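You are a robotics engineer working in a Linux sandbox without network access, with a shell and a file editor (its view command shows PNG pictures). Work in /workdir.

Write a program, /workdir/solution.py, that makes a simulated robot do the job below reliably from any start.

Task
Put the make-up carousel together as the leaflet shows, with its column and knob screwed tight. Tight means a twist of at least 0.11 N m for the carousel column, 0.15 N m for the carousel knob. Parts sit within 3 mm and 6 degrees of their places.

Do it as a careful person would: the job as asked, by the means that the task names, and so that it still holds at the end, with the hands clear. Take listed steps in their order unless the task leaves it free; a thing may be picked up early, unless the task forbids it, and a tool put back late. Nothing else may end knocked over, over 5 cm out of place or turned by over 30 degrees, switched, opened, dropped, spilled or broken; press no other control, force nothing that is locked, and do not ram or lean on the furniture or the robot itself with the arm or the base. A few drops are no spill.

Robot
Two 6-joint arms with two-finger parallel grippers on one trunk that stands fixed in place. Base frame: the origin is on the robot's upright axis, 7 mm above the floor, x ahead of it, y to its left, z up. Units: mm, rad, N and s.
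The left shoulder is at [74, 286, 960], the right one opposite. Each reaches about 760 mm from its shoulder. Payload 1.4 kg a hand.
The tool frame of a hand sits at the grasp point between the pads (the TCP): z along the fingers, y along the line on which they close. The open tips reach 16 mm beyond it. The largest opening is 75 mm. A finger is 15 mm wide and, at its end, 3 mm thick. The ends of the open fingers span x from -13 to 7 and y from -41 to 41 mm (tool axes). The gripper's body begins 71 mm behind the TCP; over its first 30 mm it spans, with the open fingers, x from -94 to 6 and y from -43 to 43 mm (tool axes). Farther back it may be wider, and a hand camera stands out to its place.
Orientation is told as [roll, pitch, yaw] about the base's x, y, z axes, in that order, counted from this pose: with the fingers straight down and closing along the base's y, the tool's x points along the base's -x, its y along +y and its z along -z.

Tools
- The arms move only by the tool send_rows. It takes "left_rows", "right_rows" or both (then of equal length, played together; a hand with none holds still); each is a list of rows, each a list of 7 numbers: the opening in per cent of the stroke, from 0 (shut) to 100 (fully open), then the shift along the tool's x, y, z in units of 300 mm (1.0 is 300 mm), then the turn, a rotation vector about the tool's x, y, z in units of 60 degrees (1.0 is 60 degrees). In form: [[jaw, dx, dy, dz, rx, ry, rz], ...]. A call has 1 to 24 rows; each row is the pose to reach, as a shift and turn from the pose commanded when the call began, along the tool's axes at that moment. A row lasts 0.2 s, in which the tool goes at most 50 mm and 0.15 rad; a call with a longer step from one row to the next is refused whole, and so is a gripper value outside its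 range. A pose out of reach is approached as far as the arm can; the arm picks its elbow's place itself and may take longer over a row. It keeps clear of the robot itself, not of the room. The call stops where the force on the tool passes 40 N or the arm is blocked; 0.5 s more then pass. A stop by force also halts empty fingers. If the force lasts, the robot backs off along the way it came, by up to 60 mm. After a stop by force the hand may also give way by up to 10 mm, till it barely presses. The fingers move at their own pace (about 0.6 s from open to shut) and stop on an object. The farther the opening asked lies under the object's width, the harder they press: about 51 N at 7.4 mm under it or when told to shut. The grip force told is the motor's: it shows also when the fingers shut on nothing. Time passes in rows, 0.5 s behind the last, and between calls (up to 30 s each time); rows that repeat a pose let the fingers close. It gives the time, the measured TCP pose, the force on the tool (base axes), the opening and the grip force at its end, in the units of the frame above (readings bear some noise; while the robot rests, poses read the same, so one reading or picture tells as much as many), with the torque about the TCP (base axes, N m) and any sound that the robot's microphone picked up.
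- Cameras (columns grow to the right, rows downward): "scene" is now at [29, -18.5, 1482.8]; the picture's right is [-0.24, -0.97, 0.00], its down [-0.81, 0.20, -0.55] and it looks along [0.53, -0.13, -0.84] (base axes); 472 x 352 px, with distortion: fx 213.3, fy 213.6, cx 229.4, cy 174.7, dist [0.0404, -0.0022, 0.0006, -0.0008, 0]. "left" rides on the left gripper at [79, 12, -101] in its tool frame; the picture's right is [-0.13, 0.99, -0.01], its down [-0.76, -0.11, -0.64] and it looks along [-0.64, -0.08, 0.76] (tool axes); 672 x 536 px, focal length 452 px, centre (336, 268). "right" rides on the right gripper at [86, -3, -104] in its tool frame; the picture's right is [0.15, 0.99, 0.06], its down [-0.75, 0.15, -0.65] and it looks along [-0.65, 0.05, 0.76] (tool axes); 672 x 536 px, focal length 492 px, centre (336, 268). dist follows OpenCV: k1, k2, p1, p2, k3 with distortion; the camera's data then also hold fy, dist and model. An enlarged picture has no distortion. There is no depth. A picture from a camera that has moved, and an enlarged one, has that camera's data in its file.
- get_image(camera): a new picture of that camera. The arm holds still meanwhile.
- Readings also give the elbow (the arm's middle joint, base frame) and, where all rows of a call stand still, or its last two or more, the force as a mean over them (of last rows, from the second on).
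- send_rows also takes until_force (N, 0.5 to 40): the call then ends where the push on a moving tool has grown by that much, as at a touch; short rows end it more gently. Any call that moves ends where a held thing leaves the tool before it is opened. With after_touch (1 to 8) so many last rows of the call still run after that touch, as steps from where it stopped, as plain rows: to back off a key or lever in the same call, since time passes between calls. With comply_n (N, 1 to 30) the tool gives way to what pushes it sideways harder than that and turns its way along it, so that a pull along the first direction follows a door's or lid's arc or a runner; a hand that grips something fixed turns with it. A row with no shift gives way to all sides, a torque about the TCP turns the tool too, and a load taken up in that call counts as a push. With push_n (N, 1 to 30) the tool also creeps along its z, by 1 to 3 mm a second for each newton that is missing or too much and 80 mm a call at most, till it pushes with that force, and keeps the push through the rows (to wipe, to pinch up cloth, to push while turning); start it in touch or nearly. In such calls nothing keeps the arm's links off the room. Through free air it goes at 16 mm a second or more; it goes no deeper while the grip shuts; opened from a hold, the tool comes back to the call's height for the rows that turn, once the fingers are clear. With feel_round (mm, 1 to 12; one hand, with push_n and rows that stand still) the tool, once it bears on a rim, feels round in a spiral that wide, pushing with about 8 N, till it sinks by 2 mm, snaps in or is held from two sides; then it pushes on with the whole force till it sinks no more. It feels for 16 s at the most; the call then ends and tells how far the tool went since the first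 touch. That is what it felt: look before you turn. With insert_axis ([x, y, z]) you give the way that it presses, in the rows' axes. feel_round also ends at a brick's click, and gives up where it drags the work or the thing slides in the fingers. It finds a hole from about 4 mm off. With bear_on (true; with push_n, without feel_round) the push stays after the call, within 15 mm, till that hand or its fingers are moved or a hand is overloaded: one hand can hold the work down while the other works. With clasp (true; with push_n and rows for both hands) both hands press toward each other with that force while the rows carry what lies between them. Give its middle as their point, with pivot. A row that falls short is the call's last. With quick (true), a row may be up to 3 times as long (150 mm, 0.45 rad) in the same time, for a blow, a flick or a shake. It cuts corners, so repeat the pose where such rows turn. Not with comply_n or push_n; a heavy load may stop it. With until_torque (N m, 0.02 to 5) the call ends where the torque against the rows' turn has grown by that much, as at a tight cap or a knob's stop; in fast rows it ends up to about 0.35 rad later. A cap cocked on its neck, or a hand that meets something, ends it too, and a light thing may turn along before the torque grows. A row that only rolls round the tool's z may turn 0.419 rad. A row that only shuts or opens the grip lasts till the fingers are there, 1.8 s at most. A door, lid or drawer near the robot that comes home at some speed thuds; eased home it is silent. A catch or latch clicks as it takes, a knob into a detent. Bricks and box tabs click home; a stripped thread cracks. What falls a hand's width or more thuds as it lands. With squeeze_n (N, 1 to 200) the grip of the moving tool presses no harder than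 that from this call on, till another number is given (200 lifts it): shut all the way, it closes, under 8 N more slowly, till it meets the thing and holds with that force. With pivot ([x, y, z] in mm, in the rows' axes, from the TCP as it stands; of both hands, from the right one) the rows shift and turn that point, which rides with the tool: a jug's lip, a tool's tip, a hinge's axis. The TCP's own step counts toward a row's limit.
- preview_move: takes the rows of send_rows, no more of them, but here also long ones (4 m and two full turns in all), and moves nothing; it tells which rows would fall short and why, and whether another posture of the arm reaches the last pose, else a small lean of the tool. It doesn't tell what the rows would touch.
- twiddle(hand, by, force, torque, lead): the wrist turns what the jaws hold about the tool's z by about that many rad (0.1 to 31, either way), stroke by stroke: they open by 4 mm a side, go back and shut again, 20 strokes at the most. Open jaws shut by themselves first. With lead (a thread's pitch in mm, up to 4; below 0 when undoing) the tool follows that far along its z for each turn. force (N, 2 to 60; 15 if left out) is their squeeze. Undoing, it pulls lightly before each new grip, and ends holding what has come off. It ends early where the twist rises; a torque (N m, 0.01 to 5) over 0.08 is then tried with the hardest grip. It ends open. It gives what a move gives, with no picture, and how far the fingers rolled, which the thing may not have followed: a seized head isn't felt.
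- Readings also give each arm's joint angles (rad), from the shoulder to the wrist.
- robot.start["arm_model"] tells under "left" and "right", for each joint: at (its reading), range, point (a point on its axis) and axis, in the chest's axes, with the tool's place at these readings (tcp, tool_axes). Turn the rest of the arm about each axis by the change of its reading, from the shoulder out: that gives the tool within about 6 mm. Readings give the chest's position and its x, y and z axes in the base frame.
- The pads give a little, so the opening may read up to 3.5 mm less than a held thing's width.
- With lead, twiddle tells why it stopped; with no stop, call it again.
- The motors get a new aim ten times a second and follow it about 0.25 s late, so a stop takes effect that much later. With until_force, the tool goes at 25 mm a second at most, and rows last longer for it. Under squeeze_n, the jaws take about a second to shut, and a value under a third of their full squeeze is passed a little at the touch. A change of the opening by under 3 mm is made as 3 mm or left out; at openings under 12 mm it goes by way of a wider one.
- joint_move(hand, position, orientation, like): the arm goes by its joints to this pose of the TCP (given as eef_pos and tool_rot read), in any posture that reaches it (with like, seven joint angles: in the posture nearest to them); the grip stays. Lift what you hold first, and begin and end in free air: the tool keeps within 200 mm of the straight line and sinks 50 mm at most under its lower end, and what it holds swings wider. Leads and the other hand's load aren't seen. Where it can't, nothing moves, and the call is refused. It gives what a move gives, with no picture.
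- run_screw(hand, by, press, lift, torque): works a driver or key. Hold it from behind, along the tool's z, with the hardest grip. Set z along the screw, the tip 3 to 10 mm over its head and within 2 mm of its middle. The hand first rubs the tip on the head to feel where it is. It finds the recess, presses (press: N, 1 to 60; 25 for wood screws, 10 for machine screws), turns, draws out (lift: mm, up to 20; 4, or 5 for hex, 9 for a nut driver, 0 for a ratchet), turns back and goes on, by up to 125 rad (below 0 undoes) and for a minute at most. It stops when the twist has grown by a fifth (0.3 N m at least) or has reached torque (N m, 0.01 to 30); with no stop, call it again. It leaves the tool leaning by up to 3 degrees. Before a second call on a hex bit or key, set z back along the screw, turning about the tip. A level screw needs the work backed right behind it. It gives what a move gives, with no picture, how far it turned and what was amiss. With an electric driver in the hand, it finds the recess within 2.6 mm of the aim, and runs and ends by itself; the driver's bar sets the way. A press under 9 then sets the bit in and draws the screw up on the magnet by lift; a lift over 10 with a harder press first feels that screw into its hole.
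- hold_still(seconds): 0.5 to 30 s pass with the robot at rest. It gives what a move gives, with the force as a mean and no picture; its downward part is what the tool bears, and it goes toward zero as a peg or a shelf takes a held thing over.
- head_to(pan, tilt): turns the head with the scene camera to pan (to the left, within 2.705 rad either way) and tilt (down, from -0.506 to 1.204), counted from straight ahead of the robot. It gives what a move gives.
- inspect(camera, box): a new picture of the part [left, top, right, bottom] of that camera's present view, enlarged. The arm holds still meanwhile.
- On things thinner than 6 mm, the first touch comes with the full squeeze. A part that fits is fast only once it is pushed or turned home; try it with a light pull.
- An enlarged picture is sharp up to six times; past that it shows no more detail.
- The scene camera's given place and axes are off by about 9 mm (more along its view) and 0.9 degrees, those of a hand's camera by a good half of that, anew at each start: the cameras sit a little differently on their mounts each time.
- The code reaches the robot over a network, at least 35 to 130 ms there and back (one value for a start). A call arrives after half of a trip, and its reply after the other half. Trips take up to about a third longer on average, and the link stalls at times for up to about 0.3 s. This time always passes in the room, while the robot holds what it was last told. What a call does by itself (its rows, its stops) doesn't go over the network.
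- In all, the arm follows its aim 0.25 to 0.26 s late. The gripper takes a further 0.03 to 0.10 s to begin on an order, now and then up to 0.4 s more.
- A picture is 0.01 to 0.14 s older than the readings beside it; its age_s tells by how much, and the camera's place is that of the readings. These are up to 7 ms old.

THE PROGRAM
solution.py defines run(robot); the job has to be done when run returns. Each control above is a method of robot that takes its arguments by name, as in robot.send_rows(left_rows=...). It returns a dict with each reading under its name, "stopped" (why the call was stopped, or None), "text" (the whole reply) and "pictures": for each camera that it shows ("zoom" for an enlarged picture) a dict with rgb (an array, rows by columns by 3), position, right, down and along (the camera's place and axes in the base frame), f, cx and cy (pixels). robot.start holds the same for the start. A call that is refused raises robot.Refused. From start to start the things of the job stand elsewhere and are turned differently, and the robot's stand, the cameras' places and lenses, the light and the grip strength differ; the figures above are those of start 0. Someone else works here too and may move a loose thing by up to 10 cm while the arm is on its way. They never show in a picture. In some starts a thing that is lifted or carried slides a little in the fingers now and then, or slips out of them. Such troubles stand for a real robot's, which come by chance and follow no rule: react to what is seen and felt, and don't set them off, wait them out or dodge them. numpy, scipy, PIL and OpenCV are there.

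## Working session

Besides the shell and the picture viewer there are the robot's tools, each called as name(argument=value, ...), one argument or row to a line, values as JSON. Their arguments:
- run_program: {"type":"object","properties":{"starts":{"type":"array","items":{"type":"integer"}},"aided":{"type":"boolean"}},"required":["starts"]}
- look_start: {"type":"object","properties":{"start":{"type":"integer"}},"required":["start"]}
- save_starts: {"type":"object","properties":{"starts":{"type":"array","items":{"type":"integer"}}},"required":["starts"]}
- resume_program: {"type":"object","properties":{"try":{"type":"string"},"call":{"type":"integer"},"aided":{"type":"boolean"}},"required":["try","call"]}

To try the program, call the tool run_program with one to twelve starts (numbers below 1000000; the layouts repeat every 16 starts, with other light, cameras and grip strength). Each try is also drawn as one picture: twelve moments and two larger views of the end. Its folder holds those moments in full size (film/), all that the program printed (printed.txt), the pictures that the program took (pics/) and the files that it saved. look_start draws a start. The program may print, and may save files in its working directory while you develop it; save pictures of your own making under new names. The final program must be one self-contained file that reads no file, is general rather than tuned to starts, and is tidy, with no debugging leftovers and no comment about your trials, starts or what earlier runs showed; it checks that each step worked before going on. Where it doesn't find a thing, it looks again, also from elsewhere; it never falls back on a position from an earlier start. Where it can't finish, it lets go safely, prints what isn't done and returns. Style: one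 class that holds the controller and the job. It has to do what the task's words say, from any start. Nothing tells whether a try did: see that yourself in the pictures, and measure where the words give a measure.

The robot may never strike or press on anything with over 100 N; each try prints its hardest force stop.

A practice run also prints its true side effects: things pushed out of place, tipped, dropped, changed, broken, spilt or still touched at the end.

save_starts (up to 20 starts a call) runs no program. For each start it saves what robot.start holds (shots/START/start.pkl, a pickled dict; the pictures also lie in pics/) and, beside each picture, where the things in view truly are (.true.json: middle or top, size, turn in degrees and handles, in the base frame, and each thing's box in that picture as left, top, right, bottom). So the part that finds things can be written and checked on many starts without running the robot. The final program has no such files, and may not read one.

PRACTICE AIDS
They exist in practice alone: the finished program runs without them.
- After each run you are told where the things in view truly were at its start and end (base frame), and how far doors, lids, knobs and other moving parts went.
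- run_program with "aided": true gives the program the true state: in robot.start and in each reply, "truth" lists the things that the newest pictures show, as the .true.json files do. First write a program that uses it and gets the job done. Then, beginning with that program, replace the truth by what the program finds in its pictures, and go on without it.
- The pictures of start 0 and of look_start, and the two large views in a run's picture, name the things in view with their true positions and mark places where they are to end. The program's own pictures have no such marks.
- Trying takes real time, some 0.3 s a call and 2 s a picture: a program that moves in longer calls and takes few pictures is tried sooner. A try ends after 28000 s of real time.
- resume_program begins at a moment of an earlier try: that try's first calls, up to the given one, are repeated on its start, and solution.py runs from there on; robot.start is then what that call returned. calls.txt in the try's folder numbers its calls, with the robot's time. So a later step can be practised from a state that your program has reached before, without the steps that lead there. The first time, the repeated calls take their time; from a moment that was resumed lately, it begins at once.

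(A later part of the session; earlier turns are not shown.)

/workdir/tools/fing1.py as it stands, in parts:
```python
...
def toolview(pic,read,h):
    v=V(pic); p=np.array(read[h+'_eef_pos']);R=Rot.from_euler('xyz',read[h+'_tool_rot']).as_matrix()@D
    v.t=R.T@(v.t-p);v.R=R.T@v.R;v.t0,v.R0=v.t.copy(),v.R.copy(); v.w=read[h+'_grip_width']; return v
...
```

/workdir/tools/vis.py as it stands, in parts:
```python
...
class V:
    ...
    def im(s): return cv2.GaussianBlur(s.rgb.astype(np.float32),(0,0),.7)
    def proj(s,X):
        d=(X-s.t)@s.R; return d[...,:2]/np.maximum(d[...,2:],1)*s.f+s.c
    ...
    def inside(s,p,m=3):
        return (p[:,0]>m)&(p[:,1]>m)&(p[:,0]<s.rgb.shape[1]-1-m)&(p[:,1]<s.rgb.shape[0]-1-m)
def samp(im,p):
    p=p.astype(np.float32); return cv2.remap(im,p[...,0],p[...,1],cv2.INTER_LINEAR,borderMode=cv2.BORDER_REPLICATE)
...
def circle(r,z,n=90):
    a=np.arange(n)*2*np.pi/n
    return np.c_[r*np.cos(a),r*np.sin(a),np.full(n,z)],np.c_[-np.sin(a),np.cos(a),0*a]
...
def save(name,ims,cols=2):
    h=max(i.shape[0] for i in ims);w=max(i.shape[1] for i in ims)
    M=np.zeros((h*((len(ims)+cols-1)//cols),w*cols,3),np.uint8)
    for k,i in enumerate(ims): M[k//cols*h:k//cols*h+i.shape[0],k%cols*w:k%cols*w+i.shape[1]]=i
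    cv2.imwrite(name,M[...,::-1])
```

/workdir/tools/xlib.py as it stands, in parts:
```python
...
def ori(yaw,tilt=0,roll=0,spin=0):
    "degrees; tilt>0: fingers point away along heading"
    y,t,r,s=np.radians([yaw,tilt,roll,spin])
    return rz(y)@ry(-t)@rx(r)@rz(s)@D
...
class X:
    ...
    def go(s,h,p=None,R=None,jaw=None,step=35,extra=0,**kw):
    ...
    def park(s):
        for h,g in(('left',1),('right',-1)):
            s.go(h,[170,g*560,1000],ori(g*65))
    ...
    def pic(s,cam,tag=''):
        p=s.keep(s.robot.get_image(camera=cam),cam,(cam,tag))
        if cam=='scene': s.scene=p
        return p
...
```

```bash
cd /workdir && cat tools/xlib.py && cat tools/vis.py && cat tools/truth.py tools/mont.py
```

```text
"""experiment helpers"""
import numpy as np, pickle
from scipy.spatial.transform import Rotation as Rot
np.set_printoptions(precision=2,suppress=True,linewidth=160)
D=np.diag([-1.,1,-1])
def rx(a): return Rot.from_rotvec([a,0,0]).as_matrix()
def ry(a): return Rot.from_rotvec([0,a,0]).as_matrix()
def rz(a): return Rot.from_rotvec([0,0,a]).as_matrix()
def ori(yaw,tilt=0,roll=0,spin=0):
    "degrees; tilt>0: fingers point away along heading"
    y,t,r,s=np.radians([yaw,tilt,roll,spin])
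    return rz(y)@ry(-t)@rx(r)@rz(s)@D
BASE={'left':np.array([60,300,960.]),'right':np.array([60,-300,960.])}
def ik(h,p,R):
    W=p-R@np.array([44,0,166.6])-BASE[h]
    a=np.arctan2(W[1],W[0]); 
    Rl=rz(-a)@R; z=Rl[:,2]
    side=np.arcsin(z[1]); pitch=np.arctan2(z[0],-z[2])
    r=np.hypot(W[0],W[1])-20-74*np.sin(pitch); hh=W[2]+74*np.cos(pitch)
    d=np.hypot(r,hh)
    c=(264**2+252.3**2-d*d)/(2*264*252.3)
    if abs(c)>1: return None
    el=np.arccos(c)
    up=np.arctan2(hh,r)+np.arccos((264**2+d*d-252.3**2)/(2*264*d))
    fore=up-(np.pi-el)
    R5=ry(-pitch)@rx(side)@D
    M=R5.T@Rl; roll=np.arctan2(M[1,0],M[0,0])
    return np.array([a,np.pi/2-up,np.pi-el+0.2402,fore+np.pi/2-pitch-0.2402,side,roll])
LO=np.array([-2.5,-1.53,0.45,-1.53,-1.53,-2.05]);HI=np.array([2.5,2.05,3.05,1.53,1.53,2.05])
def ok(h,p,R,m=0.05):
    q=ik(h,np.array(p,float),R)
    return q is not None and np.all(q>LO+m) and np.all(q<HI-m)
class X:
    def __init__(s,robot):
        s.robot=robot; s.r=robot.start; s.f=open('log.txt','w'); s.rec=[]
        s.cmd={h:s.pose(h) for h in BASE}; s.jaw={h:100 for h in BASE}; s.n=0
    def log(s,*a): print(*a,file=s.f,flush=True)
    def pose(s,h): return np.array(s.r[h+'_eef_pos']), Rot.from_euler('xyz',s.r[h+'_tool_rot']).as_matrix()@D
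    def go(s,h,p=None,R=None,jaw=None,step=35,extra=0,**kw):
        cp,cR=s.cmd[h]
        p=cp if p is None else np.array(p,float); R=cR if R is None else R
        if jaw is not None: s.jaw[h]=jaw
        d=cR.T@(p-cp); w=Rot.from_matrix(cR.T@R).as_rotvec()
        n=int(max(np.linalg.norm(d)/step,np.linalg.norm(w)/.13))+1
        if n+extra>24:
            s.go(h,(cp+p)/2,cR@Rot.from_rotvec(w/2).as_matrix(),step=step,**kw)
            if s.r['stopped']: return s.r
            return s.go(h,p,R,step=step,extra=extra,**kw)
        rows=[[s.jaw[h],*(d*min(k/n,1)/300),*(w*min(k/n,1)/(np.pi/3))] for k in range(1,n+1+extra)]
        s.r=s.robot.send_rows(**{h+'_rows':[[float(x) for x in q] for q in rows]},**kw)
        s.cmd[h]=(p,R)
        if s.r['stopped']:
            s.log('STOP',s.r['stopped']); s.cmd[h]=s.pose(h)
        return s.r
    def jm(s,h,p,R):
        s.r=s.robot.joint_move(hand=h,position=[float(x) for x in p],orientation=[float(x) for x in Rot.from_matrix(R@D).as_euler('xyz')])
        s.cmd[h]=(np.array(p,float),R)
    def park(s):
        for h,g in(('left',1),('right',-1)):
            s.go(h,[170,g*560,1000],ori(g*65))
    def keep(s,r,name,tag):
        p=r['pictures'][name]; 
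        s.rec.append(dict(tag=tag,pic=p,read={k:v for k,v in s.r.items() if k not in('pictures','text')},truth=r.get('truth')))
        return p
    def pic(s,cam,tag=''):
        p=s.keep(s.robot.get_image(camera=cam),cam,(cam,tag))
        if cam=='scene': s.scene=p
        return p
    def zoom(s,P,f=1300,tag=''):
        c=s.scene; d=np.array(P)-c['position']; z=d@c['along']; x=d@c['right']/z; y=d@c['down']/z
        k=c.get('dist',[0,0]); r2=x*x+y*y; g=1+k[0]*r2+k[1]*r2*r2
        u=c['cx']+c['f']*x*g; v=c['cy']+c['f']*y*g; a=236*c['f']/f; b=176*c['f']/f
        return s.keep(s.robot.inspect(camera='scene',box=[float(max(u-a,0)),float(max(v-b,0)),float(min(u+a,472)),float(min(v+b,352))]),'zoom',('zoom',tag))
    def save(s):
        pickle.dump(dict(rec=s.rec,arm=s.robot.start.get('arm_model')),open('rec.pkl','wb'))
import numpy as np, cv2, pickle
from scipy.spatial.transform import Rotation as Rot
from scipy import ndimage as ndi
np.set_printoptions(precision=2,suppress=True,linewidth=170)
class V:
    def __init__(s,p):
        s.rgb=np.asarray(p['rgb']); s.f=p['f']; s.c=np.array([p['cx'],p['cy']])-.5
        s.R=Rot.from_matrix(np.c_[p['right'],p['down'],p['along']]).as_matrix(); s.t=np.array(p['position'],float)
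        s.R0,s.t0=s.R.copy(),s.t.copy()
    @property
    def im(s): return cv2.GaussianBlur(s.rgb.astype(np.float32),(0,0),.7)
    def proj(s,X):
        d=(X-s.t)@s.R; return d[...,:2]/np.maximum(d[...,2:],1)*s.f+s.c
    def ray(s,px):
        px=np.asarray(px,float); d=np.concatenate([(px-s.c)/s.f,np.ones(px.shape[:-1]+(1,))],-1)@s.R.T
        return d/np.linalg.norm(d,axis=-1,keepdims=True)
    def onz(s,px,z):
        d=s.ray(px); return s.t+d*((z-s.t[2])/d[...,2:])
    def grad(s,X,n):
        d=(X-s.t)@s.R
        g=np.c_[n,-(n*d[:,:2]).sum(1)/d[:,2]]*(s.f/d[:,2:])
        return g@s.R.T
    def normals(s,X,T):
        p=s.proj(X); t=s.proj(X+T*.1)-p; t/=np.linalg.norm(t,axis=1,keepdims=True)+1e-12
        return p,np.c_[t[:,1],-t[:,0]]
    def inside(s,p,m=3):
        return (p[:,0]>m)&(p[:,1]>m)&(p[:,0]<s.rgb.shape[1]-1-m)&(p[:,1]<s.rgb.shape[0]-1-m)
def samp(im,p):
    p=p.astype(np.float32); return cv2.remap(im,p[...,0],p[...,1],cv2.INTER_LINEAR,borderMode=cv2.BORDER_REPLICATE)
def edges(im,p,n,rng,thr=3):
    o=np.arange(-rng-1,rng+1.01,.5)
    v=samp(im,p[:,None]+n[:,None]*o[None,:,None])
    g=np.linalg.norm(v[:,2:]-v[:,:-2],axis=2); o=o[1:-1]
    pk=(g[:,1:-1]>=g[:,:-2])&(g[:,1:-1]>g[:,2:])&(g[:,1:-1]>thr)
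    sc=pk*g[:,1:-1]/(g[:,1:-1]+4)*np.exp(-abs(o[1:-1])/(rng*.6))
    k=sc.argmax(1)+1; i=np.arange(len(p))
    a,b,c=g[i,k-1],g[i,k],g[i,k+1]
    return o[k]+.5*.5*(a-c)/(a-2*b+c-1e-6), b*(sc.max(1)>0)
def circle(r,z,n=90):
    a=np.arange(n)*2*np.pi/n
    return np.c_[r*np.cos(a),r*np.sin(a),np.full(n,z)],np.c_[-np.sin(a),np.cos(a),0*a]
def shift_search(im,p,n,rng,step=2):
    g=cv2.GaussianBlur(im,(0,0),1.2); gx=cv2.Sobel(g,-1,1,0)/8; gy=cv2.Sobel(g,-1,0,1)/8
    mag=np.sqrt((gx**2+gy**2).sum(2))
    maps=[]
    for k in range(12):
        a=k*np.pi/12; m=np.linalg.norm(gx*np.cos(a)+gy*np.sin(a),axis=2)
        maps.append(np.pad(cv2.GaussianBlur(((m/(mag+1e-3))**8*mag/(mag+6)).astype(np.float32),(0,0),1.5),rng))
    def f(p,n):
        b=np.round(np.arctan2(n[:,1],n[:,0])/np.pi*12).astype(int)%12
        S=0
        for (x,y),k in zip(np.round(p).astype(int),b): S=S+maps[k][y:y+2*rng+1:step,x:x+2*rng+1:step]
        j=np.unravel_index(S.argmax(),S.shape)
        return S.max()/len(p),np.array(j[::-1])*step-rng
    return f
def draw(v,pts,sc=2,col=(0,255,0),img=None):
    if img is None: img=cv2.resize(v.rgb,None,fx=sc,fy=sc,interpolation=cv2.INTER_CUBIC)
    for q in pts:
        if abs(q).max()<1e4: cv2.circle(img,tuple(np.round((q+.5)*sc*8-4).astype(int)),8,col,-1,cv2.LINE_AA,3)
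    return img
def save(name,ims,cols=2):
    h=max(i.shape[0] for i in ims);w=max(i.shape[1] for i in ims)
    M=np.zeros((h*((len(ims)+cols-1)//cols),w*cols,3),np.uint8)
    for k,i in enumerate(ims): M[k//cols*h:k//cols*h+i.shape[0],k%cols*w:k%cols*w+i.shape[1]]=i
    cv2.imwrite(name,M[...,::-1])
import json,glob,pickle
def things(s):
    out={}
    for f in glob.glob(f'/workdir/shots/{s}/pics/*.true.json'):
        for t in json.load(open(f))['things']:
            if 'size' in t: out[(t['name'],tuple(t['centre']))]=t
    return sorted(out.values(),key=lambda t:t['name'])
if __name__=='__main__':
  for s in range(16):
    st=pickle.load(open(f'shots/{s}/start.pkl','rb'))
    T=things(s)
    f=[t for t in T if 'foot' in t['name']][0]
    print('==',s,'foot',f['size'][0],'z',f['foot_top_z'][0], 'f',[round(st['pictures'][k]['f']) for k in ('scene','left','right')],st['pictures']['scene']['rgb'].shape,st['pictures']['left']['rgb'].shape)
    nd=0
    for t in T:
        if 'carousel divider' in t['name']:
            nd+=1
            if nd>1: continue
        n=t['name'].replace('carousel ','')
        if n.split()[0] not in 'ball brush column divider foot knob lower upper'.split(): continue
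        print(n.split()[0][:5],int(t['centre'][0]),int(t['centre'][1]),(f"y{int(t['yaw'])} t{t['tilt']}" if n in('column','knob','divider') or t['tilt'] else ''),end='; ')
    print(nd)
import sys
from PIL import Image, ImageDraw
def mont(out, files, cols=2, scale=1.0):
    ims=[Image.open(f).convert('RGB') for f in files]
    ims=[i.resize((int(i.width*scale),int(i.height*scale)),Image.LANCZOS) for i in ims]
    w=max(i.width for i in ims);h=max(i.height for i in ims)
    rows=(len(ims)+cols-1)//cols
    M=Image.new('RGB',(w*cols,h*rows))
    d=ImageDraw.Draw(M)
    for k,i in enumerate(ims):
        M.paste(i,((k%cols)*w,(k//cols)*h))
        d.text(((k%cols)*w+3,(k//cols)*h+3),'/'.join(files[k].split('/')[-3::2]),fill=(0,255,0))
    M.save(out)
if __name__=='__main__':
    mont(sys.argv[1],sys.argv[4:],int(sys.argv[2]),float(sys.argv[3]))
```

View /workdir/start0/pics/000_scene.png

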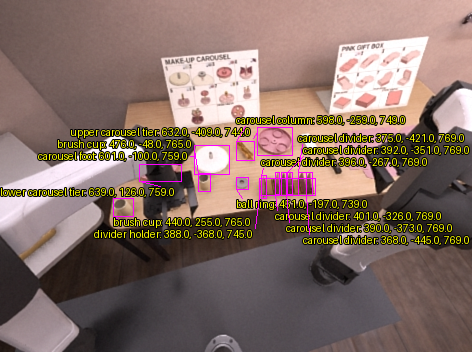

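```bash
cd /workdir && cat tools/geo2.py tools/kin2.py tools/fing1.py solution.py; python tools/truth.py
```

```text
import sys; sys.path.insert(0,'/workdir/tools')
from vis import *
import scipy.sparse as sp
run=sys.argv[1]; s=float(sys.argv[2])
D=pickle.load(open(f'runs/{run}/rec.pkl','rb'))['rec']
# profile polygons (r,z); flag = is a measured edge
G={'carousel foot':[(0,0,0),(72,0,0),(72,8,1),(66,14,1),(8,14,0),(8,44,0),(5.4,48,1),(0,48,0)],
'lower carousel tier':[(0,0,0),(94,0,0),(94,28,1),(91,28,1),(91,4,1),(20,4,0),(20,36,1),(4,36,1),(4,47,0),(3,48,0),(0,48,0)],
'upper carousel tier':[(4.3,0,0),(74,0,0),(74,20,1),(71,20,1),(71,4,1),(15,4,1),(15,10,1),(4.3,10,1)],
'ball ring':[(8.5,0,0),(24,0,0),(24,10.8,1),(8.5,10.8,1)],
'brush cup':[(0,0,0),(20,0,0),(20,60,1),(17.8,60,1),(17.8,3,0),(0,3,0)]}
G={k:np.array(v,float) for k,v in G.items()}
if len(sys.argv)>3: G=pickle.load(open('tmp/G.pkl','rb'))
objs=[t for t in D[0]['truth'] if t['name'] in G]
if run.endswith('5'): objs=[t for t in objs if t['centre'][0]!=371]
z0=objs[0]['foot_top_z'][0]+.3
O0=np.array([[*t['centre'][:2],z0] for t in objs]); O=O0.copy()
views=[];masks={}
for h in('left','right'):
    m=np.percentile(np.array([r['pic']['rgb'].max(2) for r in D if r['tag'][0]==h]),85,axis=0)<105
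    m[460:]=True
    masks[h]=cv2.dilate(m.astype(np.uint8),np.ones((13,13)))>0
for r in D:
    if r['tag'][0] in masks or (r['tag'][0]=='zoom' and not r['tag'][1].startswith('hand')):
        v=V(r['pic']); v.kind=r['tag'][0]; v.read=r['read']; views.append(v)
ras={}
for k,g in G.items():
    a=np.zeros((300,420),np.uint8); cv2.fillPoly(a,[np.round(g[:,:2]*4).astype(np.int32)],1); ras[k]=cv2.erode(a,np.ones((5,5)))
def visible(v,X):
    d=v.t-X; d/=np.linalg.norm(d,axis=1,keepdims=True)
    Q=X[:,None]+d[:,None]*np.r_[np.arange(1,50,1.),np.arange(50,220,2.5)][None,:,None]
    vis=np.ones(len(X),bool)
    for o,t in zip(O,objs):
        q=(Q-o)/s*4; r=np.hypot(q[...,0],q[...,1]).astype(int).clip(0,419); z=q[...,2].astype(int).clip(0,299)
        vis&=~ras[t['name']][z,r].any(1)
    return vis
gi={};n=0
for k,g in G.items():
    for j in range(len(g)):
        if g[j,2]: gi[k,j]=n;n+=2
NG=n
def model(v,cache=True):
    X=[];T=[];I=[]
    for i,(o,t) in enumerate(zip(O,objs)):
        for j,(r,z,f) in enumerate(G[t['name']]):
            if f:
                x,tt=circle(r*s,z*s,100 if r>50 else 40 if r>12 else 16); X.append(x+o);T.append(tt);I+=[(i,gi[t['name'],j])]*len(x)
    X=np.vstack(X);T=np.vstack(T);I=np.array(I)
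    if not hasattr(v,'vis') or not cache: v.vis=visible(v,X)
    p,n=v.normals(X,T); k=v.vis&v.inside(p)&((X-v.t)@v.R[:,2]>50)
    if v.kind in masks:
        q=p.astype(int); k&=~masks[v.kind][q[:,1].clip(0,535),q[:,0].clip(0,671)]
    return X[k],T[k],I[k],p[k],n[k]
for v in views:
    X,T,I,p,n=model(v); f=shift_search(v.im,p,n,80); best=(0,)
    if len(p)<30: v.score=0; continue
    R0=v.R
    for a in (np.radians(np.arange(-6,6.1,1.5)) if v.kind!='zoom' else [0]):
        v.R=R0@Rot.from_rotvec([0,0,a]).as_matrix()
        for it in range(2):
            X,T,I,p,n=model(v)
            if len(p)<20: break
            sc,d=f(p,n); c=p.mean(0)
            v.R=Rot.from_rotvec(np.cross(v.ray(c+d),v.ray(c))).as_matrix()@v.R
        if sc>best[0]: best=(sc,v.R)
    v.score,v.R=best
print([round(float(v.score),2) for v in views])
views=[v for v in views if v.score>.15]
Z=[v for v in views if v.kind=='zoom']
for v in Z: v.R=Z[0].R.copy()
H=[v for v in views if v.kind!='zoom']
for v in Z: v.k=0
for i,v in enumerate(H): v.k=i+1
nc=6*(len(H)+1); no=2*len(objs); N=nc+no+NG
G0={k:g.copy() for k,g in G.items()}
for it,rng in enumerate([8,6,6,5,4,3,3,2,2,2,1.5,1.5,1.5,1.5,1.5,1.5]):
    A=np.zeros((N,N));b=np.zeros(N)
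    for v in views:
        X,T,I,p,n=model(v,it!=5); e,w=edges(v.im,p,n,rng)
        w=(w>0)*np.minimum(w/10,1)/(1+(e/(rng*.2))**2)/(rng*.5)**2; v.rms=np.median(abs(e)); v.n=len(e)
        g=v.grad(X,n); J=np.zeros((len(X),N)); i=np.arange(len(X))
        J[:,6*v.k:6*v.k+3]=-g; J[:,6*v.k+3:6*v.k+6]=-np.cross(X-v.t,g)
        J[i,nc+2*I[:,0]]=g[:,0];J[i,nc+2*I[:,0]+1]=g[:,1]
        J[i,nc+no+I[:,1]]=(g[:,0]*T[:,1]-g[:,1]*T[:,0])*s; J[i,nc+no+I[:,1]+1]=g[:,2]*s
        v.H=(J[:,6*v.k:6*v.k+6].T*w)@J[:,6*v.k:6*v.k+6]
        J=sp.csr_matrix(J); A+=(J.T@sp.diags(w)@J).toarray(); b+=J.T@(w*e)
    for v in H+Z[:1]:
        k=6*v.k; W=1/np.r_[[10]*3,[.06]*3]**2; A[k:k+6,k:k+6]+=np.diag(W); b[k:k+6]-=W*np.r_[v.t-v.t0,Rot.from_matrix(v.R@v.R0.T).as_rotvec()]
    k=np.arange(nc,nc+no); A[k,k]+=1/.3**2; b[k]-=(O-O0)[:,:2].ravel()/.3**2
    for (nm,j),i in gi.items():
        for c in range(2):
            sg=.01 if (c==1 and G0[nm][j,1]==0) or it<12 else .5
            k=nc+no+i+c; A[k,k]+=1/sg**2; b[k]-=(G[nm][j,c]-G0[nm][j,c])/sg**2
    x=np.linalg.solve(A,b)
    for v in views: v.t=v.t+x[6*v.k:6*v.k+3]; v.R=Rot.from_rotvec(x[6*v.k+3:6*v.k+6]).as_matrix()@v.R
    O[:,:2]+=x[nc:nc+no].reshape(-1,2)
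    for (nm,j),i in gi.items(): G[nm][j,:2]+=x[nc+no+i:nc+no+i+2]
print([round(float(v.rms),2) for v in views])
for k,g in G.items(): print(k,g[g[:,2]>0,:2].round(2).tolist())
print((O-O0)[:,:2].T, 'scene',Z[0].t-Z[0].t0,np.degrees(Rot.from_matrix(Z[0].R@Z[0].R0.T).as_rotvec()))
pickle.dump((views,O,objs),open(f'tmp/{run}.pkl','wb'))
if len(sys.argv)<4: pickle.dump(G,open('tmp/G.pkl','wb'))
import sys; sys.path.insert(0,'/workdir/tools')
from kin1 import *
from scipy.optimize import minimize
def feats(v,p,R,q,P,A,qp):
    F={}
    J=[np.r_[np.cross(A[j],v.t0-P[j]),A[j]] for j in range(6)]
    tr=lambda d:np.r_[d,0,0,0]
    ro=lambda a,c:np.r_[np.cross(a,v.t0-c),a]
    F['camt']=[tr(R[:,i]) for i in range(3)]
    F['camr']=[ro(R[:,i],v.t0)*.01 for i in range(3)]
    F['baset']=[tr(e) for e in np.eye(3)]
    F['baser']=[ro(e,P[0])*.01 for e in np.eye(3)[:2]]
    com=[(P[1]+P[2])/2,(P[2]+P[3])/2,P[4],p-R@[44,0,110]]; m=[1.4,1.,.8,.6]
    for j in range(6):
        F[f'off{j}']=[J[j]*.01]
        F[f'gain{j}']=[J[j]*.01*(q[j]-[0,.5,1.5,.5,0,0][j])]
        F[f'sin{j}']=[J[j]*.01*np.sin(q[j]),J[j]*.01*np.cos(q[j])]
        F[f'sin2{j}']=[J[j]*.01*np.sin(2*q[j]),J[j]*.01*np.cos(2*q[j])]
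        F[f'dir{j}']=[J[j]*.01*np.sign(q[j]-qp[j])]
        if j:
            k=[0,0,1,2,3,3][j]
            tau=sum(A[j]@np.cross(c-P[j],[0,0,-9.8e-3*mm]) for c,mm in zip(com[k:],m[k:])) if j<5 else A[j]@np.cross(R[:,0],[0,0,-.1])
            F[f'grav{j}']=[J[j]*.01*tau/[1,8,4,1,.3,.1][j]]
            F[f'gsgn{j}']=[J[j]*.01*np.tanh(tau/.02)]
    F['len']=[tr((P[j+1]-P[j])/np.linalg.norm(P[j+1]-P[j])) for j in range(4)]
    F['lat']=[tr(A[1])]
    F['twist']=[ro((P[j+1]-P[j])/np.linalg.norm(P[j+1]-P[j]),P[j])*.01 for j in range(4)]
    return F
sets=[]
for run in sys.argv[1:]:
    for h in BASE:
        d=data(run,h); X=[];Y=[];qp=d[0][4];keep=[]
        for v,p,R,y,q,P,A in d:
            F=feats(v,p,R,q,P,A,qp); qp=q
            if v.rms>.45: continue
            names=[k for k in F for _ in F[k]]; M=np.array([f for k in F for f in F[k]]).T
            C=np.linalg.inv(v.H+np.diag([1e-4]*3+[1]*3))*4+np.diag([.15**2]*3+[.0004**2]*3)
            L=np.linalg.cholesky(np.linalg.inv(C)).T
            X.append(L@M);Y.append(L@y);keep.append((v,p,R,y,M))
        sets.append((np.vstack(X),np.concatenate(Y),keep))
groups=list(dict.fromkeys(names)); gi=np.array([groups.index(n) for n in names])
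sg=np.ones(len(groups))*.5
for it in range(400):
    num=np.zeros(len(groups));den=num.copy();mus=[]
    for X,Y,_ in sets:
        S=np.linalg.inv(X.T@X+np.diag(1/sg[gi]**2)); mu=S@X.T@Y; mus.append(mu)
        np.add.at(num,gi,mu**2); np.add.at(den,gi,1-np.diag(S)/sg[gi]**2)
    sg=np.sqrt(num/np.maximum(den,1e-9)).clip(1e-3,10)
print({g:round(float(s),2) for g,s in zip(groups,sg) if s>.02})
for (X,Y,keep),mu in zip(sets,mus):
    print('chi',np.sqrt(np.mean((Y-X@mu)**2)).round(2),{g:mu[gi==i].round(1).tolist() for i,g in enumerate(groups) if sg[i]>.06})
    E=[]
    for v,p,R,y,M in keep:
        e=y-M@mu
        if np.linalg.eigvalsh(v.H)[0]>2: E.append(np.r_[e[:3]+np.cross(e[3:],p-v.t0),np.degrees(R.T@e[3:])])
    print(len(E),np.std(E,0))
import sys; sys.path.insert(0,'/workdir/tools')
from vis import *
from xlib import *
D0=pickle.load(open('runs/006_start0/rec.pkl','rb'))['rec']
def toolview(pic,read,h):
    v=V(pic); p=np.array(read[h+'_eef_pos']);R=Rot.from_euler('xyz',read[h+'_tool_rot']).as_matrix()@D
    v.t=R.T@(v.t-p);v.R=R.T@v.R;v.t0,v.R0=v.t.copy(),v.R.copy(); v.w=read[h+'_grip_width']; return v
if __name__=='__main__':
  ims=[]
  for r in D0:
    if r['tag'][1] in('jaw 100','jaw 40'):
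        h=r['tag'][0]; v=toolview(r['pic'],r['read'],h); v.rgb=(255*(v.rgb/255)**.6).astype(np.uint8); im=None
        z=np.arange(16,-52,-4.); t=np.interp(z,[-58,-31,-12,0,16],[33,20,10,7,3]); b=np.interp(z,[-52,-38,-28,0,16],[-92,-60,-45,-20,-6])
        for g in(1,-1):
            for X,c in((np.c_[6+0*z,0*z,z],(0,255,0)),(np.c_[6+0*z,t,z],(255,0,0)),(np.c_[b,0*z,z],(0,255,255))):
                im=draw(v,v.proj((X+[0,v.w/2,0])*[1,g,1]),1.3,c,im)
        ims.append(im[190:])
  save('tmp/a.png',ims)
import sys; sys.path.insert(0,'/workdir/tools')
from xlib import *
def run(robot):
    x=X(robot)
    x.park()
    x.r=robot.head_to(pan=0,tilt=0.97)
    c=x.pic('scene'); T=x.rec[-1]['truth']
    for i in(-1,0,1):
        for j in(-.5,.5):
            x.zoom(c['position']+c['along']+c['right']*i*.52+c['down']*j*.385,850,'tile')
    rng=np.random.default_rng(int(robot.start['pictures']['left']['f']*10))
    big=[t for t in T if t['name'] in('carousel foot','lower carousel tier','upper carousel tier')]
    for h,g in(('left',1),('right',-1)):
        x.go(h,[430,g*170,900],ori(-g*20,0))
        for jaw in(15,50,100):
            x.go(h,jaw=jaw,extra=3); x.pic(h,'jaw %d'%jaw)
        n=0
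        while n<22:
            t=big[rng.integers(3)]
            c=np.array(t['centre'])+[*rng.normal(0,15,2),0]
            head=np.degrees(np.arctan2(c[1]-BASE[h][1],c[0]-60))
            R=ori(head+rng.uniform(-40,40),rng.uniform(-10,60),rng.uniform(-25,25),rng.uniform(-110,110)*(rng.random()<.8))
            cam=c-R@np.array([-.4,0,.92])*rng.uniform(250,400)
            p=cam-R@np.array([82,0,-102])
            if p[2]<865 or not ok(h,p,R,.12) or p[0]>640 or p[0]<250: continue
            x.go(h,p,R,extra=1); n+=1
            x.pic(h,t['name'])
        x.go(h,x.cmd[h][0]*[1,1,0]+[-60,0,960])
        x.park()
    x.save()
== 0 foot 154.0 z 733.0 f [213, 452, 492] (352, 472, 3) (536, 672, 3)
ball 451 -197 ; brush 476 -48 ; brush 422 77 ; brush 440 255 ; colum 598 -259 y-162 t90; divid 396 -267 y165 t0; foot 601 -100 ; knob 423 18 y19 t90; divid 388 -368 ; lower 639 126 ; upper 632 -409 ; 6
== 1 foot 154.0 z 735.0 f [232, 425, 463] (352, 472, 3) (536, 672, 3)
ball 475 -212 ; brush 495 -18 ; brush 552 4 ; brush 538 95 ; colum 471 -89 y121 t90; divid 394 -397 y18 t0; foot 661 -243 ; knob 582 145 y128 t90; lower 736 -22 ; upper 661 -488 ; 6
== 2 foot 138.0 z 744.0 f [224, 445, 430] (352, 472, 3) (536, 672, 3)
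ball 481 -508 ; brush 473 228 ; brush 582 19 ; brush 585 204 ; colum 558 146 y10 t90; divid 462 -337 y143 t0; foot 461 -151 ; knob 445 -26 y-133 t90; divid 416 -415 ; lower 718 -5 ; upper 632 -348 ; 6
== 3 foot 140.0 z 746.0 f [186, 414, 420] (352, 472, 3) (536, 672, 3)
ball 504 -256 ; brush 374 274 ; brush 450 119 ; brush 439 359 ; colum 693 6 y86 t90; divid 364 -214 y0 t0; foot 509 -73 ; knob 392 96 y-12 t90; divid 379 -284 ; lower 590 285 ; upper 708 -316 ; 6
== 4 foot 140.0 z 732.0 f [180, 447, 464] (352, 472, 3) (536, 672, 3)
ball 435 123 ; brush 415 202 ; brush 359 390 ; brush 370 458 ; colum 429 -78 y-11 t90; divid 463 -171 y-159 t0; foot 605 53 ; knob 432 59 y-97 t90; lower 562 310 ; upper 732 -175 ; 6
== 5 foot 145.0 z 740.0 f [238, 495, 405] (352, 472, 3) (536, 672, 3)
ball 410 78 ; brush 695 95 ; brush 371 197 ; brush 416 265 ; colum 682 214 y141 t90; divid 444 -117 y9 t0; foot 524 145 ; knob 516 -42 y7 t90; lower 571 388 ; upper 644 -82 ; 6
== 6 foot 156.0 z 731.0 f [209, 500, 416] (352, 472, 3) (536, 672, 3)
ball 728 77 ; brush 452 310 ; brush 470 225 ; brush 397 395 ; colum 653 -144 y-1 t90; divid 468 -185 y177 t0; foot 530 -2 ; knob 378 122 y-45 t90; lower 646 286 ; upper 741 -314 ; 6
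== 7 foot 150.0 z 741.0 f [217, 472, 464] (352, 472, 3) (536, 672, 3)
ball 449 -200 ; brush 565 200 ; brush 471 54 ; brush 406 108 ; colum 469 -115 y-71 t90; divid 448 -298 y167 t0; foot 675 -159 ; knob 479 138 y-154 t90; lower 643 90 ; upper 597 -381 ; 6
== 8 foot 147.0 z 733.0 f [202, 435, 454] (352, 472, 3) (536, 672, 3)
ball 454 227 ; brush 704 31 ; brush 521 311 ; brush 423 344 ; colum 403 -81 y105 t90; divid 454 -218 y-157 t0; foot 535 -48 ; knob 656 -46 y87 t90; lower 653 287 ; upper 659 -256 ; 6
== 9 foot 148.0 z 736.0 f [223, 491, 448] (352, 472, 3) (536, 672, 3)
ball 368 106 ; brush 366 206 ; brush 441 151 ; brush 417 275 ; colum 371 -120 y143 t90; divid 361 -284 y-144 t0; foot 554 -35 ; knob 379 -45 y-145 t90; divid 416 -366 ; lower 605 216 ; upper 600 -339 ; 6
== 10 foot 139.0 z 737.0 f [243, 476, 485] (352, 472, 3) (536, 672, 3)
ball 380 83 ; brush 406 297 ; brush 385 182 ; brush 552 375 ; colum 550 -120 y-168 t90; divid 536 -226 y0 t0; foot 555 28 ; knob 711 41 y-35 t90; lower 585 235 ; upper 778 -203 ; 6
== 11 foot 150.0 z 741.0 f [175, 480, 471] (352, 472, 3) (536, 672, 3)
ball 470 -156 ; brush 486 287 ; brush 664 89 ; brush 464 97 ; colum 749 -47 y64 t90; divid 491 -220 y19 t0; foot 638 -33 ; knob 472 -68 y170 t90; divid 520 -303 ; lower 634 237 ; upper 671 -259 ; 5
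== 12 foot 142.0 z 735.0 f [256, 507, 412] (352, 472, 3) (536, 672, 3)
ball 674 -199 ; brush 431 123 ; brush 572 288 ; brush 477 292 ; colum 445 58 y149 t90; divid 431 -300 y-5 t0; foot 561 -117 ; knob 679 -91 y-143 t90; lower 643 121 ; upper 594 -335 ; 6
== 13 foot 148.0 z 743.0 f [185, 435, 442] (352, 472, 3) (536, 672, 3)
ball 484 -98 ; brush 518 5 ; brush 411 163 ; brush 464 221 ; colum 429 -190 y0 t90; divid 362 -252 y-4 t0; foot 624 -129 ; knob 435 289 y142 t90; divid 356 -340 ; lower 664 157 ; upper 568 -357 ; 6
== 14 foot 135.0 z 730.0 f [237, 448, 476] (352, 472, 3) (536, 672, 3)
ball 477 16 ; brush 361 213 ; brush 297 353 ; brush 338 454 ; colum 392 -45 y-164 t87; divid 486 -101 y-148 t0; foot 560 164 ; knob 563 284 y167 t90; lower 498 441 ; upper 679 -76 ; 6
== 15 foot 142.0 z 747.0 f [240, 463, 441] (352, 472, 3) (536, 672, 3)
ball 341 -261 ; brush 505 308 ; brush 431 56 ; brush 591 57 ; colum 532 -178 y160 t90; divid 435 -290 y-19 t0; foot 569 -68 ; knob 400 -58 y13 t90; lower 629 177 ; upper 578 -357 ; 6
```

```bash
cd /workdir && cat > /tmp/a.py <<'E'
import sys; sys.path.insert(0,'tools')
from vis import *
r=pickle.load(open('runs/007_start1/rec.pkl','rb'))['rec']
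for k,x in enumerate(r[:16]): print(k,x['tag'],x['pic']['f'],x['pic']['rgb'].shape)
save('tmp/a.png',[x['pic']['rgb'] for x in r if x['tag']==('zoom','tile')],3)
print(r[0]['truth'])
E
python /tmp/a.py
```

```text
0 ('scene', '') 232.4 (352, 472, 3)
1 ('zoom', 'tile') 862.9 (351, 472, 3)
2 ('zoom', 'tile') 863.6 (351, 472, 3)
3 ('zoom', 'tile') 854.9 (351, 472, 3)
4 ('zoom', 'tile') 854.9 (351, 472, 3)
5 ('zoom', 'tile') 863.6 (351, 472, 3)
6 ('zoom', 'tile') 864.3 (351, 472, 3)
7 ('left', 'jaw 15') 424.8 (536, 672, 3)
8 ('left', 'jaw 50') 424.8 (536, 672, 3)
9 ('left', 'jaw 100') 424.8 (536, 672, 3)
10 ('left', 'lower carousel tier') 424.8 (536, 672, 3)
11 ('left', 'lower carousel tier') 424.8 (536, 672, 3)
12 ('left', 'lower carousel tier') 424.8 (536, 672, 3)
13 ('left', 'carousel foot') 424.8 (536, 672, 3)
14 ('left', 'carousel foot') 424.8 (536, 672, 3)
15 ('left', 'lower carousel tier') 424.8 (536, 672, 3)
[{'name': 'carousel foot', 'centre': [661.0, -243.0, 761.0], 'size': [154.0, 154.0, 51.0], 'yaw': -126.0, 'tilt': 0, 'foot_top_z': [735.0, 787.0]}, {'name': 'ball ring', 'centre': [475.0, -212.0, 741.0], 'size': [51.0, 51.0, 12.0], 'yaw': -7.0, 'tilt': 0, 'foot_top_z': [735.0, 747.0]}, {'name': 'lower carousel tier', 'centre': [736.0, -22.0, 761.0], 'size': [202.0, 202.0, 51.0], 'yaw': -45.0, 'tilt': 0, 'foot_top_z': [735.0, 787.0]}, {'name': 'carousel divider', 'centre': [394.0, -397.0, 771.0], 'size': [75.0, 3.0, 54.0], 'yaw': 18.0, 'tilt': 0, 'foot_top_z': [744.0, 797.0]}, {'name': 'carousel divider', 'centre': [405.0, -432.0, 771.0], 'size': [75.0, 3.0, 54.0], 'yaw': 18.0, 'tilt': 0, 'foot_top_z': [744.0, 797.0]}, {'name': 'carousel divider', 'centre': [416.0, -466.0, 771.0], 'size': [75.0, 3.0, 54.0], 'yaw': 18.0, 'tilt': 0, 'foot_top_z': [744.0, 797.0]}, {'name':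 'carousel divider', 'centre': [424.0, -486.0, 771.0], 'size': [75.0, 3.0, 54.0], 'yaw': -155.0, 'tilt': 0, 'foot_top_z': [744.0, 797.0]}, {'name': 'carousel divider', 'centre': [449.0, -547.0, 771.0], 'size': [75.0, 3.0, 54.0], 'yaw': -167.0, 'tilt': 0, 'foot_top_z': [744.0, 797.0]}, {'name': 'carousel divider', 'centre': [461.0, -580.0, 771.0], 'size': [75.0, 3.0, 54.0], 'yaw': -150.0, 'tilt': 0, 'foot_top_z': [744.0, 797.0]}, {'name': 'upper carousel tier', 'centre': [661.0, -488.0, 746.0], 'size': [159.0, 159.0, 21.0], 'yaw': 175.0, 'tilt': 0, 'foot_top_z': [735.0, 757.0]}, {'name': 'brush cup', 'centre': [495.0, -18.0, 767.0], 'size': [43.0, 43.0, 64.0], 'yaw': 115.0, 'tilt': 0, 'foot_top_z': [735.0, 800.0]}, {'name': 'brush cup', 'centre': [552.0, 4.0, 767.0], 'size': [43.0, 43.0, 64.0], 'yaw': 70.0, 'tilt': 0, 'foot_top_z': [735.0, 800.0]}, {'name': 'brush cup', 'centre': [538.0, 95.0, 767.0], 'size': [43.0, 43.0, 64.0], 'yaw': -62.0, 'tilt': 0, 'foot_top_z': [735.0, 800.0]}, {'name': 'carousel column', 'centre': [471.0, -89.0, 751.0], 'size': [32.0, 32.0, 115.0], 'yaw': 121.0, 'tilt': 90, 'foot_top_z': [735.0, 767.0]}, {'name': 'carousel knob', 'centre': [582.0, 145.0, 750.0], 'size': [29.0, 29.0, 44.0], 'yaw': 128.0, 'tilt': 90, 'foot_top_z': [735.0, 765.0]}, {'name': 'boxed mascara', 'centre': [401.0, -634.0, 746.0], 'size': [118.0, 22.0, 22.0], 'yaw': -38.0, 'tilt': 90, 'foot_top_z': [735.0, 757.0]}]
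```

View /workdir/tmp/a.png

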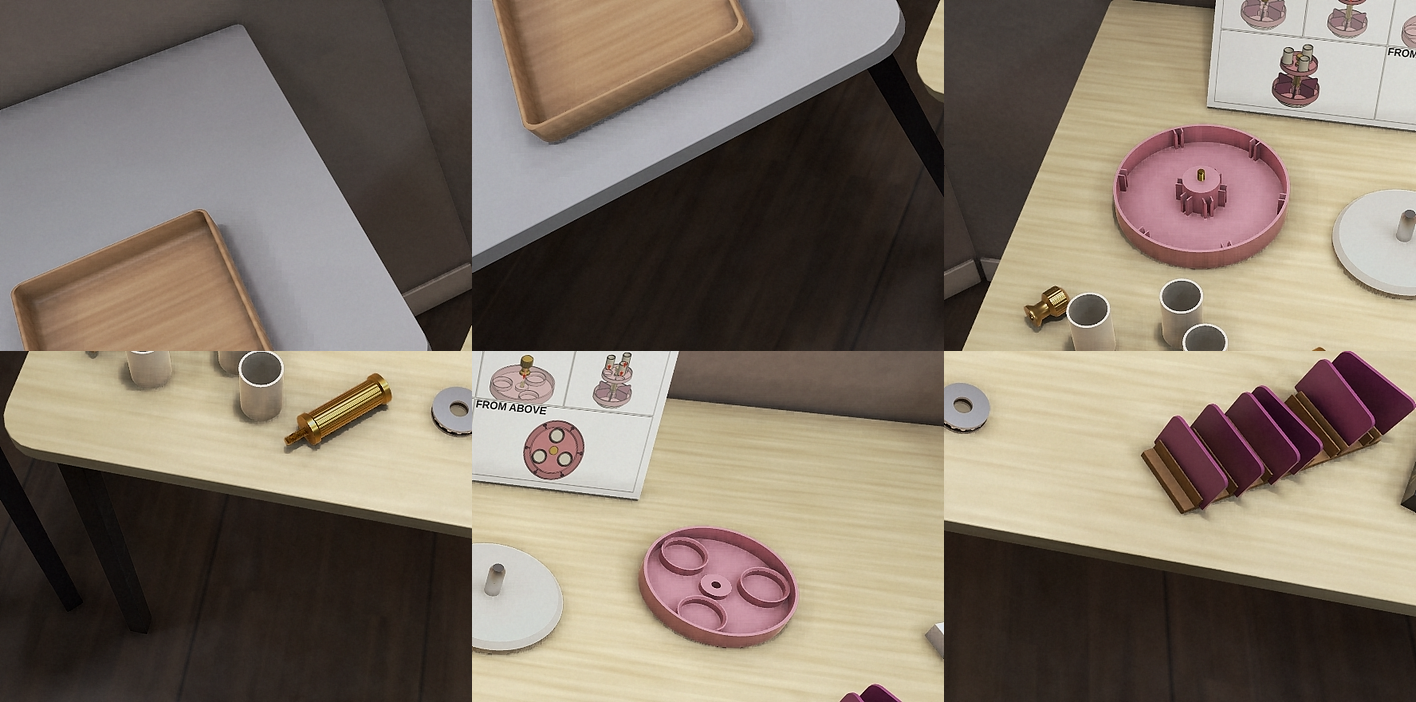

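```bash
cd /workdir && cat > solution.py <<'E'
import sys; sys.path.insert(0,'/workdir/tools')
from xlib import *
def run(robot):
    x=X(robot)
    x.park()
    x.r=robot.head_to(pan=0,tilt=0.97)
    def T(n):
        x.pic('scene'); return [t for t in x.rec[-1]['truth'] if t['name']==n][0]
    t=T('carousel foot'); c=np.array(t['centre']); z=t['foot_top_z'][0]
    h='right'; R=ori(20,10)
    x.go(h,[c[0],c[1],z+160],R,jaw=70)
    x.go(h,[c[0],c[1],z+36],step=20,extra=1)
    x.pic(h)
    r=x.go(h,jaw=0,extra=3); print(r['text'])
    x.pic(h)
    x.go(h,[c[0],c[1],z+70],step=15,extra=3); print(x.r['right_mean force'])
    x.go(h,[c[0]-85,c[1]-20,z+70],step=25)
    x.pic(h)
    x.go(h,[c[0]-85,c[1]-20,z+35],step=10,extra=3); print(x.r['right_mean force'])
    x.go(h,jaw=70,extra=2)
    x.go(h,[c[0]-85,c[1]-20,z+200])
    x.park()
    print(T('carousel foot'))
E
```

```text
(no output)
```

run_program(
  starts=[2],
  aided=true,
)

```text
start 2: the program ran to its end; ended at 27 s after 18 calls; force stops 0; side effects: none; picture: runs/008_start2/film.png
truly, at the start (base frame, mm): carousel foot middle [461.0, -151.0, 767.0], turned 79.0 degrees; ball ring middle [481.0, -508.0, 749.0], turned 175.0 degrees; lower carousel tier middle [718.0, -5.0, 767.0], turned 172.0 degrees; carousel divider middle [462.0, -337.0, 775.0], turned 143.0 degrees; carousel divider middle [430.0, -351.0, 775.0], turned 137.0 degrees; carousel divider middle [446.0, -392.0, 775.0], turned 163.0 degrees; carousel divider middle [420.0, -423.0, 775.0], turned 156.0 degrees; carousel divider middle [377.0, -434.0, 775.0], turned 146.0 degrees; carousel divider middle [383.0, -473.0, 775.0], turned 145.0 degrees; upper carousel tier middle [632.0, -348.0, 753.0], turned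 124.0 degrees; brush cup middle [473.0, 228.0, 772.0], turned 115.0 degrees; brush cup middle [582.0, 19.0, 772.0], turned -142.0 degrees; brush cup middle [585.0, 204.0, 772.0], turned -152.0 degrees; carousel column middle [558.0, 146.0, 758.0], turned 10.0 degrees; carousel knob middle [445.0, -26.0, 757.0], turned -133.0 degrees; divider holder middle [416.0, -415.0, 754.0], turned -122.0 degrees
truly, at the end (base frame, mm): carousel foot middle [373.0, -176.0, 767.0], turned 79.0 degrees; ball ring middle [481.0, -508.0, 749.0], turned 175.0 degrees; lower carousel tier middle [718.0, -5.0, 767.0], turned 172.0 degrees; carousel divider middle [462.0, -337.0, 775.0], turned 143.0 degrees; carousel divider middle [430.0, -351.0, 775.0], turned 137.0 degrees; carousel divider middle [446.0, -392.0, 775.0], turned 163.0 degrees; carousel divider middle [420.0, -423.0, 775.0], turned 156.0 degrees; carousel divider middle [377.0, -434.0, 775.0], turned 146.0 degrees; carousel divider middle [383.0, -473.0, 775.0], turned 145.0 degrees; upper carousel tier middle [632.0, -348.0, 753.0], turned 124.0 degrees; brush cup middle [473.0, 228.0, 772.0], turned 115.0 degrees; brush cup middle [582.0, 19.0, 772.0], turned -142.0 degrees; brush cup middle [585.0, 204.0, 772.0], turned -152.0 degrees; carousel column middle [558.0, 146.0, 758.0], turned 10.0 degrees; carousel knob middle [445.0, -26.0, 757.0], turned -133.0 degrees; pink gift box right front ear middle [330.0, -747.0, 745.0], turned to -0.0 degrees (shut 90.0, open 0.0)
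truly, parts that move: pink gift box right front ear turns from 90 (shut) to 0 (open) degrees: -0 at the start, -0 to -0 on the way, -0 at the end
time_s: 13.9
left_eef_pos: [169.6, 560.9, 999.8]
left_tool_rot: [0.005, 0.0, 1.129]
left_force: [0.2, -1.7, -0.6]
left_mean force: [-0.64, -1.45, -1.08]
left_wrist_torque: [0.03, -0.01, 0.01]
left_grip_width: 74.9
left_grip_force: 0.0
left_joint angles: [-1.164, 0.213, 0.0, 1.51, 1.419, 1.576, -0.035]
left_elbow: [89.9, 370.1, 1218.1]
right_eef_pos: [461.7, -150.5, 782.0]
right_tool_rot: [0.002, -0.18, 0.344]
right_force: [-1.4, 0.3, 2.0]
right_mean force: [-1.2, 0.23, 1.41]
right_wrist_torque: [-0.34, -0.1, 0.03]
right_grip_width: 14.8
right_grip_force: 51.5
right_joint angles: [0.354, 0.787, 0.0, 1.518, 0.654, 1.571, 0.01]
right_elbow: [254.1, -228.0, 1146.1]
right joints allow a turn about the tool's z of: [2.094, -2.094]
chest position: [0.1, 0.0, 960.0]
chest axes: [[1.0, 0.0, 0.0], [0.0, 1.0, -0.0001], [0.0, 0.0001, 1.0]]
head pan, tilt: [0.002, 0.969]
[0.51, 0.36, -6.71]
[-1.56, 0.84, 3.1]
{'name': 'carousel foot', 'centre': [373.0, -176.0, 767.0], 'size': [138.0, 138.0, 46.0], 'yaw': 79.0, 'tilt': 0, 'foot_top_z': [744.0, 789.0]}
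```

```bash
cd /workdir && cat > /tmp/a.py <<'E'
import sys; sys.path.insert(0,'tools')
from vis import *
ims=[]
for s in (1,2,3,4,6,7,8,9,10,11,12,14):
    r=pickle.load(open(f'runs/007_start{s}/rec.pkl','rb'))['rec']
    z=r[0]['truth'][0]['foot_top_z'][0]
    k=2.6
    Y,X=np.meshgrid(np.arange(650,-750,-k),np.arange(900,180,-k))
    P=np.dstack([X,Y,0*X+z]); out=np.zeros(X.shape+(3,),np.uint8)
    for x in r:
        if x['tag']==('zoom','tile'):
            v=V(x['pic']); p=v.proj(P); m=v.inside(p.reshape(-1,2),0).reshape(X.shape)
            out[m]=samp(v.rgb,p)[m]
    for y in(300,-300):
        for R,c in((420,(0,160,0)),(670,(255,0,0))):
            cv2.circle(out,(int((650-y)/k),int((900-60)/k)),int(R/k),c,1)
    cv2.putText(out,str(s),(5,20),0,.7,(0,255,0),2)
    ims.append(out)
save('tmp/a.png',ims,3)
E
python /tmp/a.py
```

```text
(no output)
```

View /workdir/tmp/a.png

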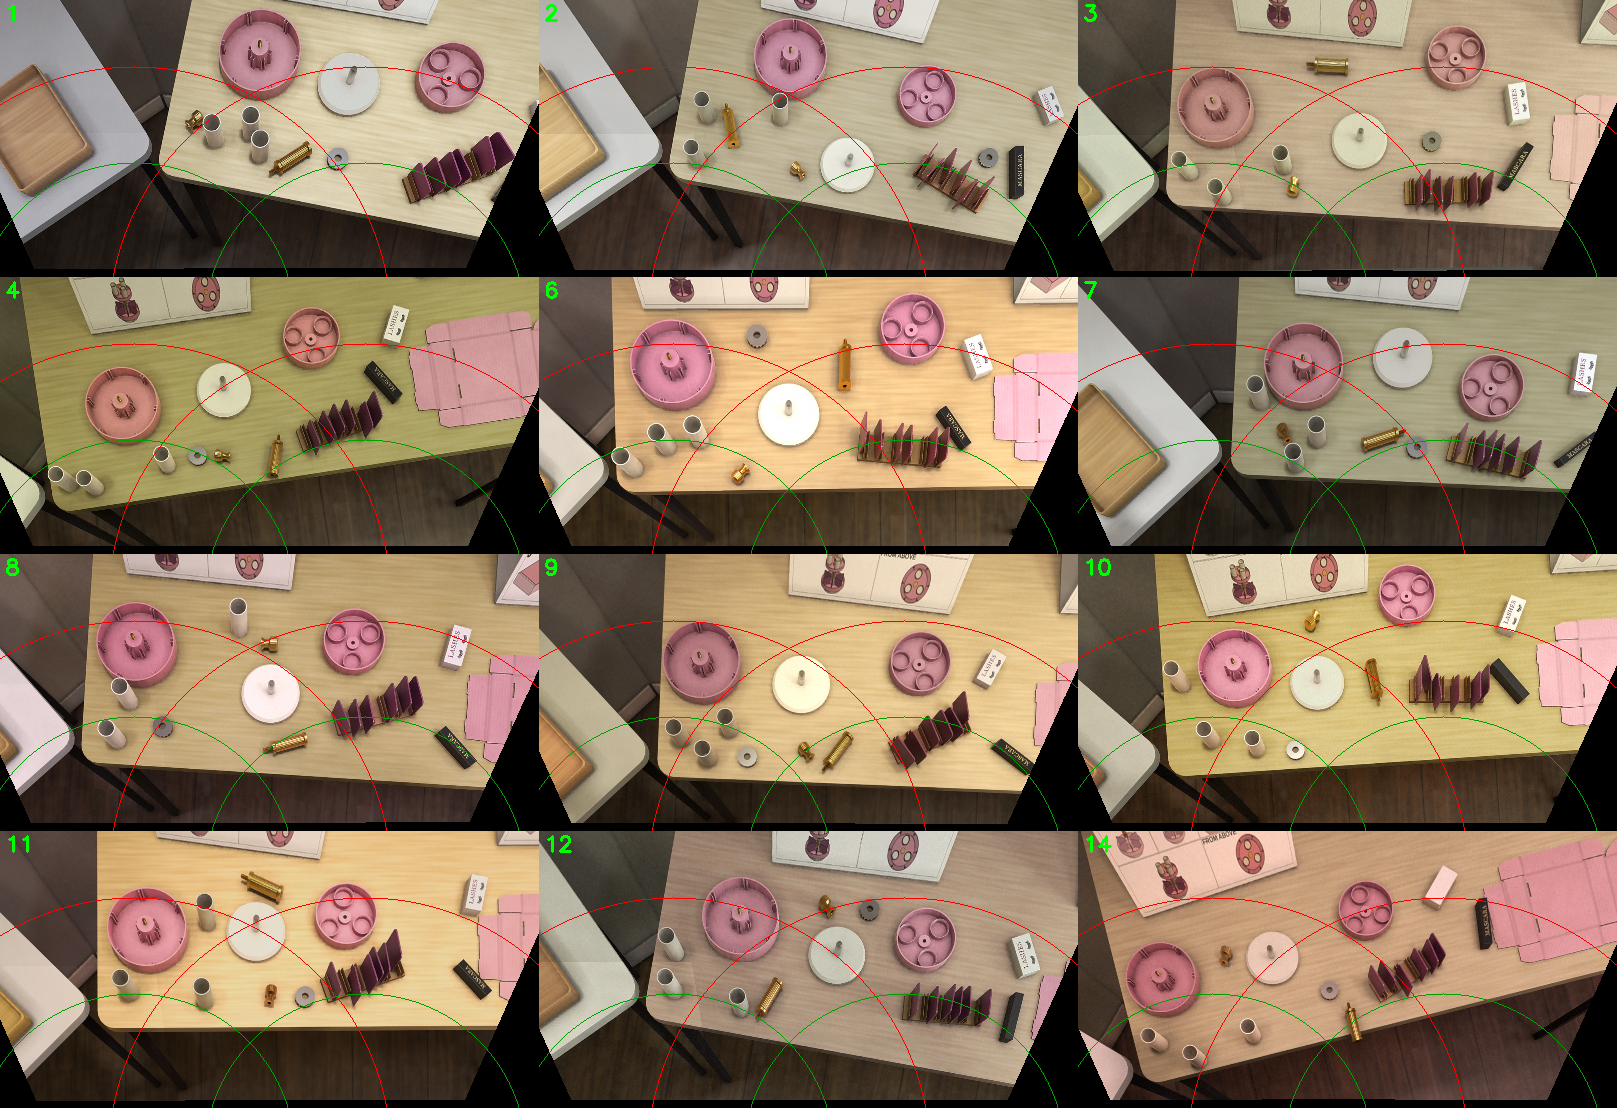

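```bash
cd /workdir && cat > /tmp/a.py <<'E'
import sys; sys.path.insert(0,'tools')
from fing1 import *
ims=[]
for s,h in ((6,'left'),(11,'right')):
    r=pickle.load(open(f'runs/007_start{s}/rec.pkl','rb'))['rec']
    for x in r:
        if x['tag'][0]==h and x['tag'][1] in('jaw 15','jaw 100'):
            v=toolview(x['pic'],x['read'],h); im=(255*(v.rgb/255)**.6).astype(np.uint8)
            ims.append(cv2.resize(im[200:],None,fx=1.2,fy=1.2))
save('tmp/a.png',ims,2)
E
python /tmp/a.py
```

```text
(no output)
```

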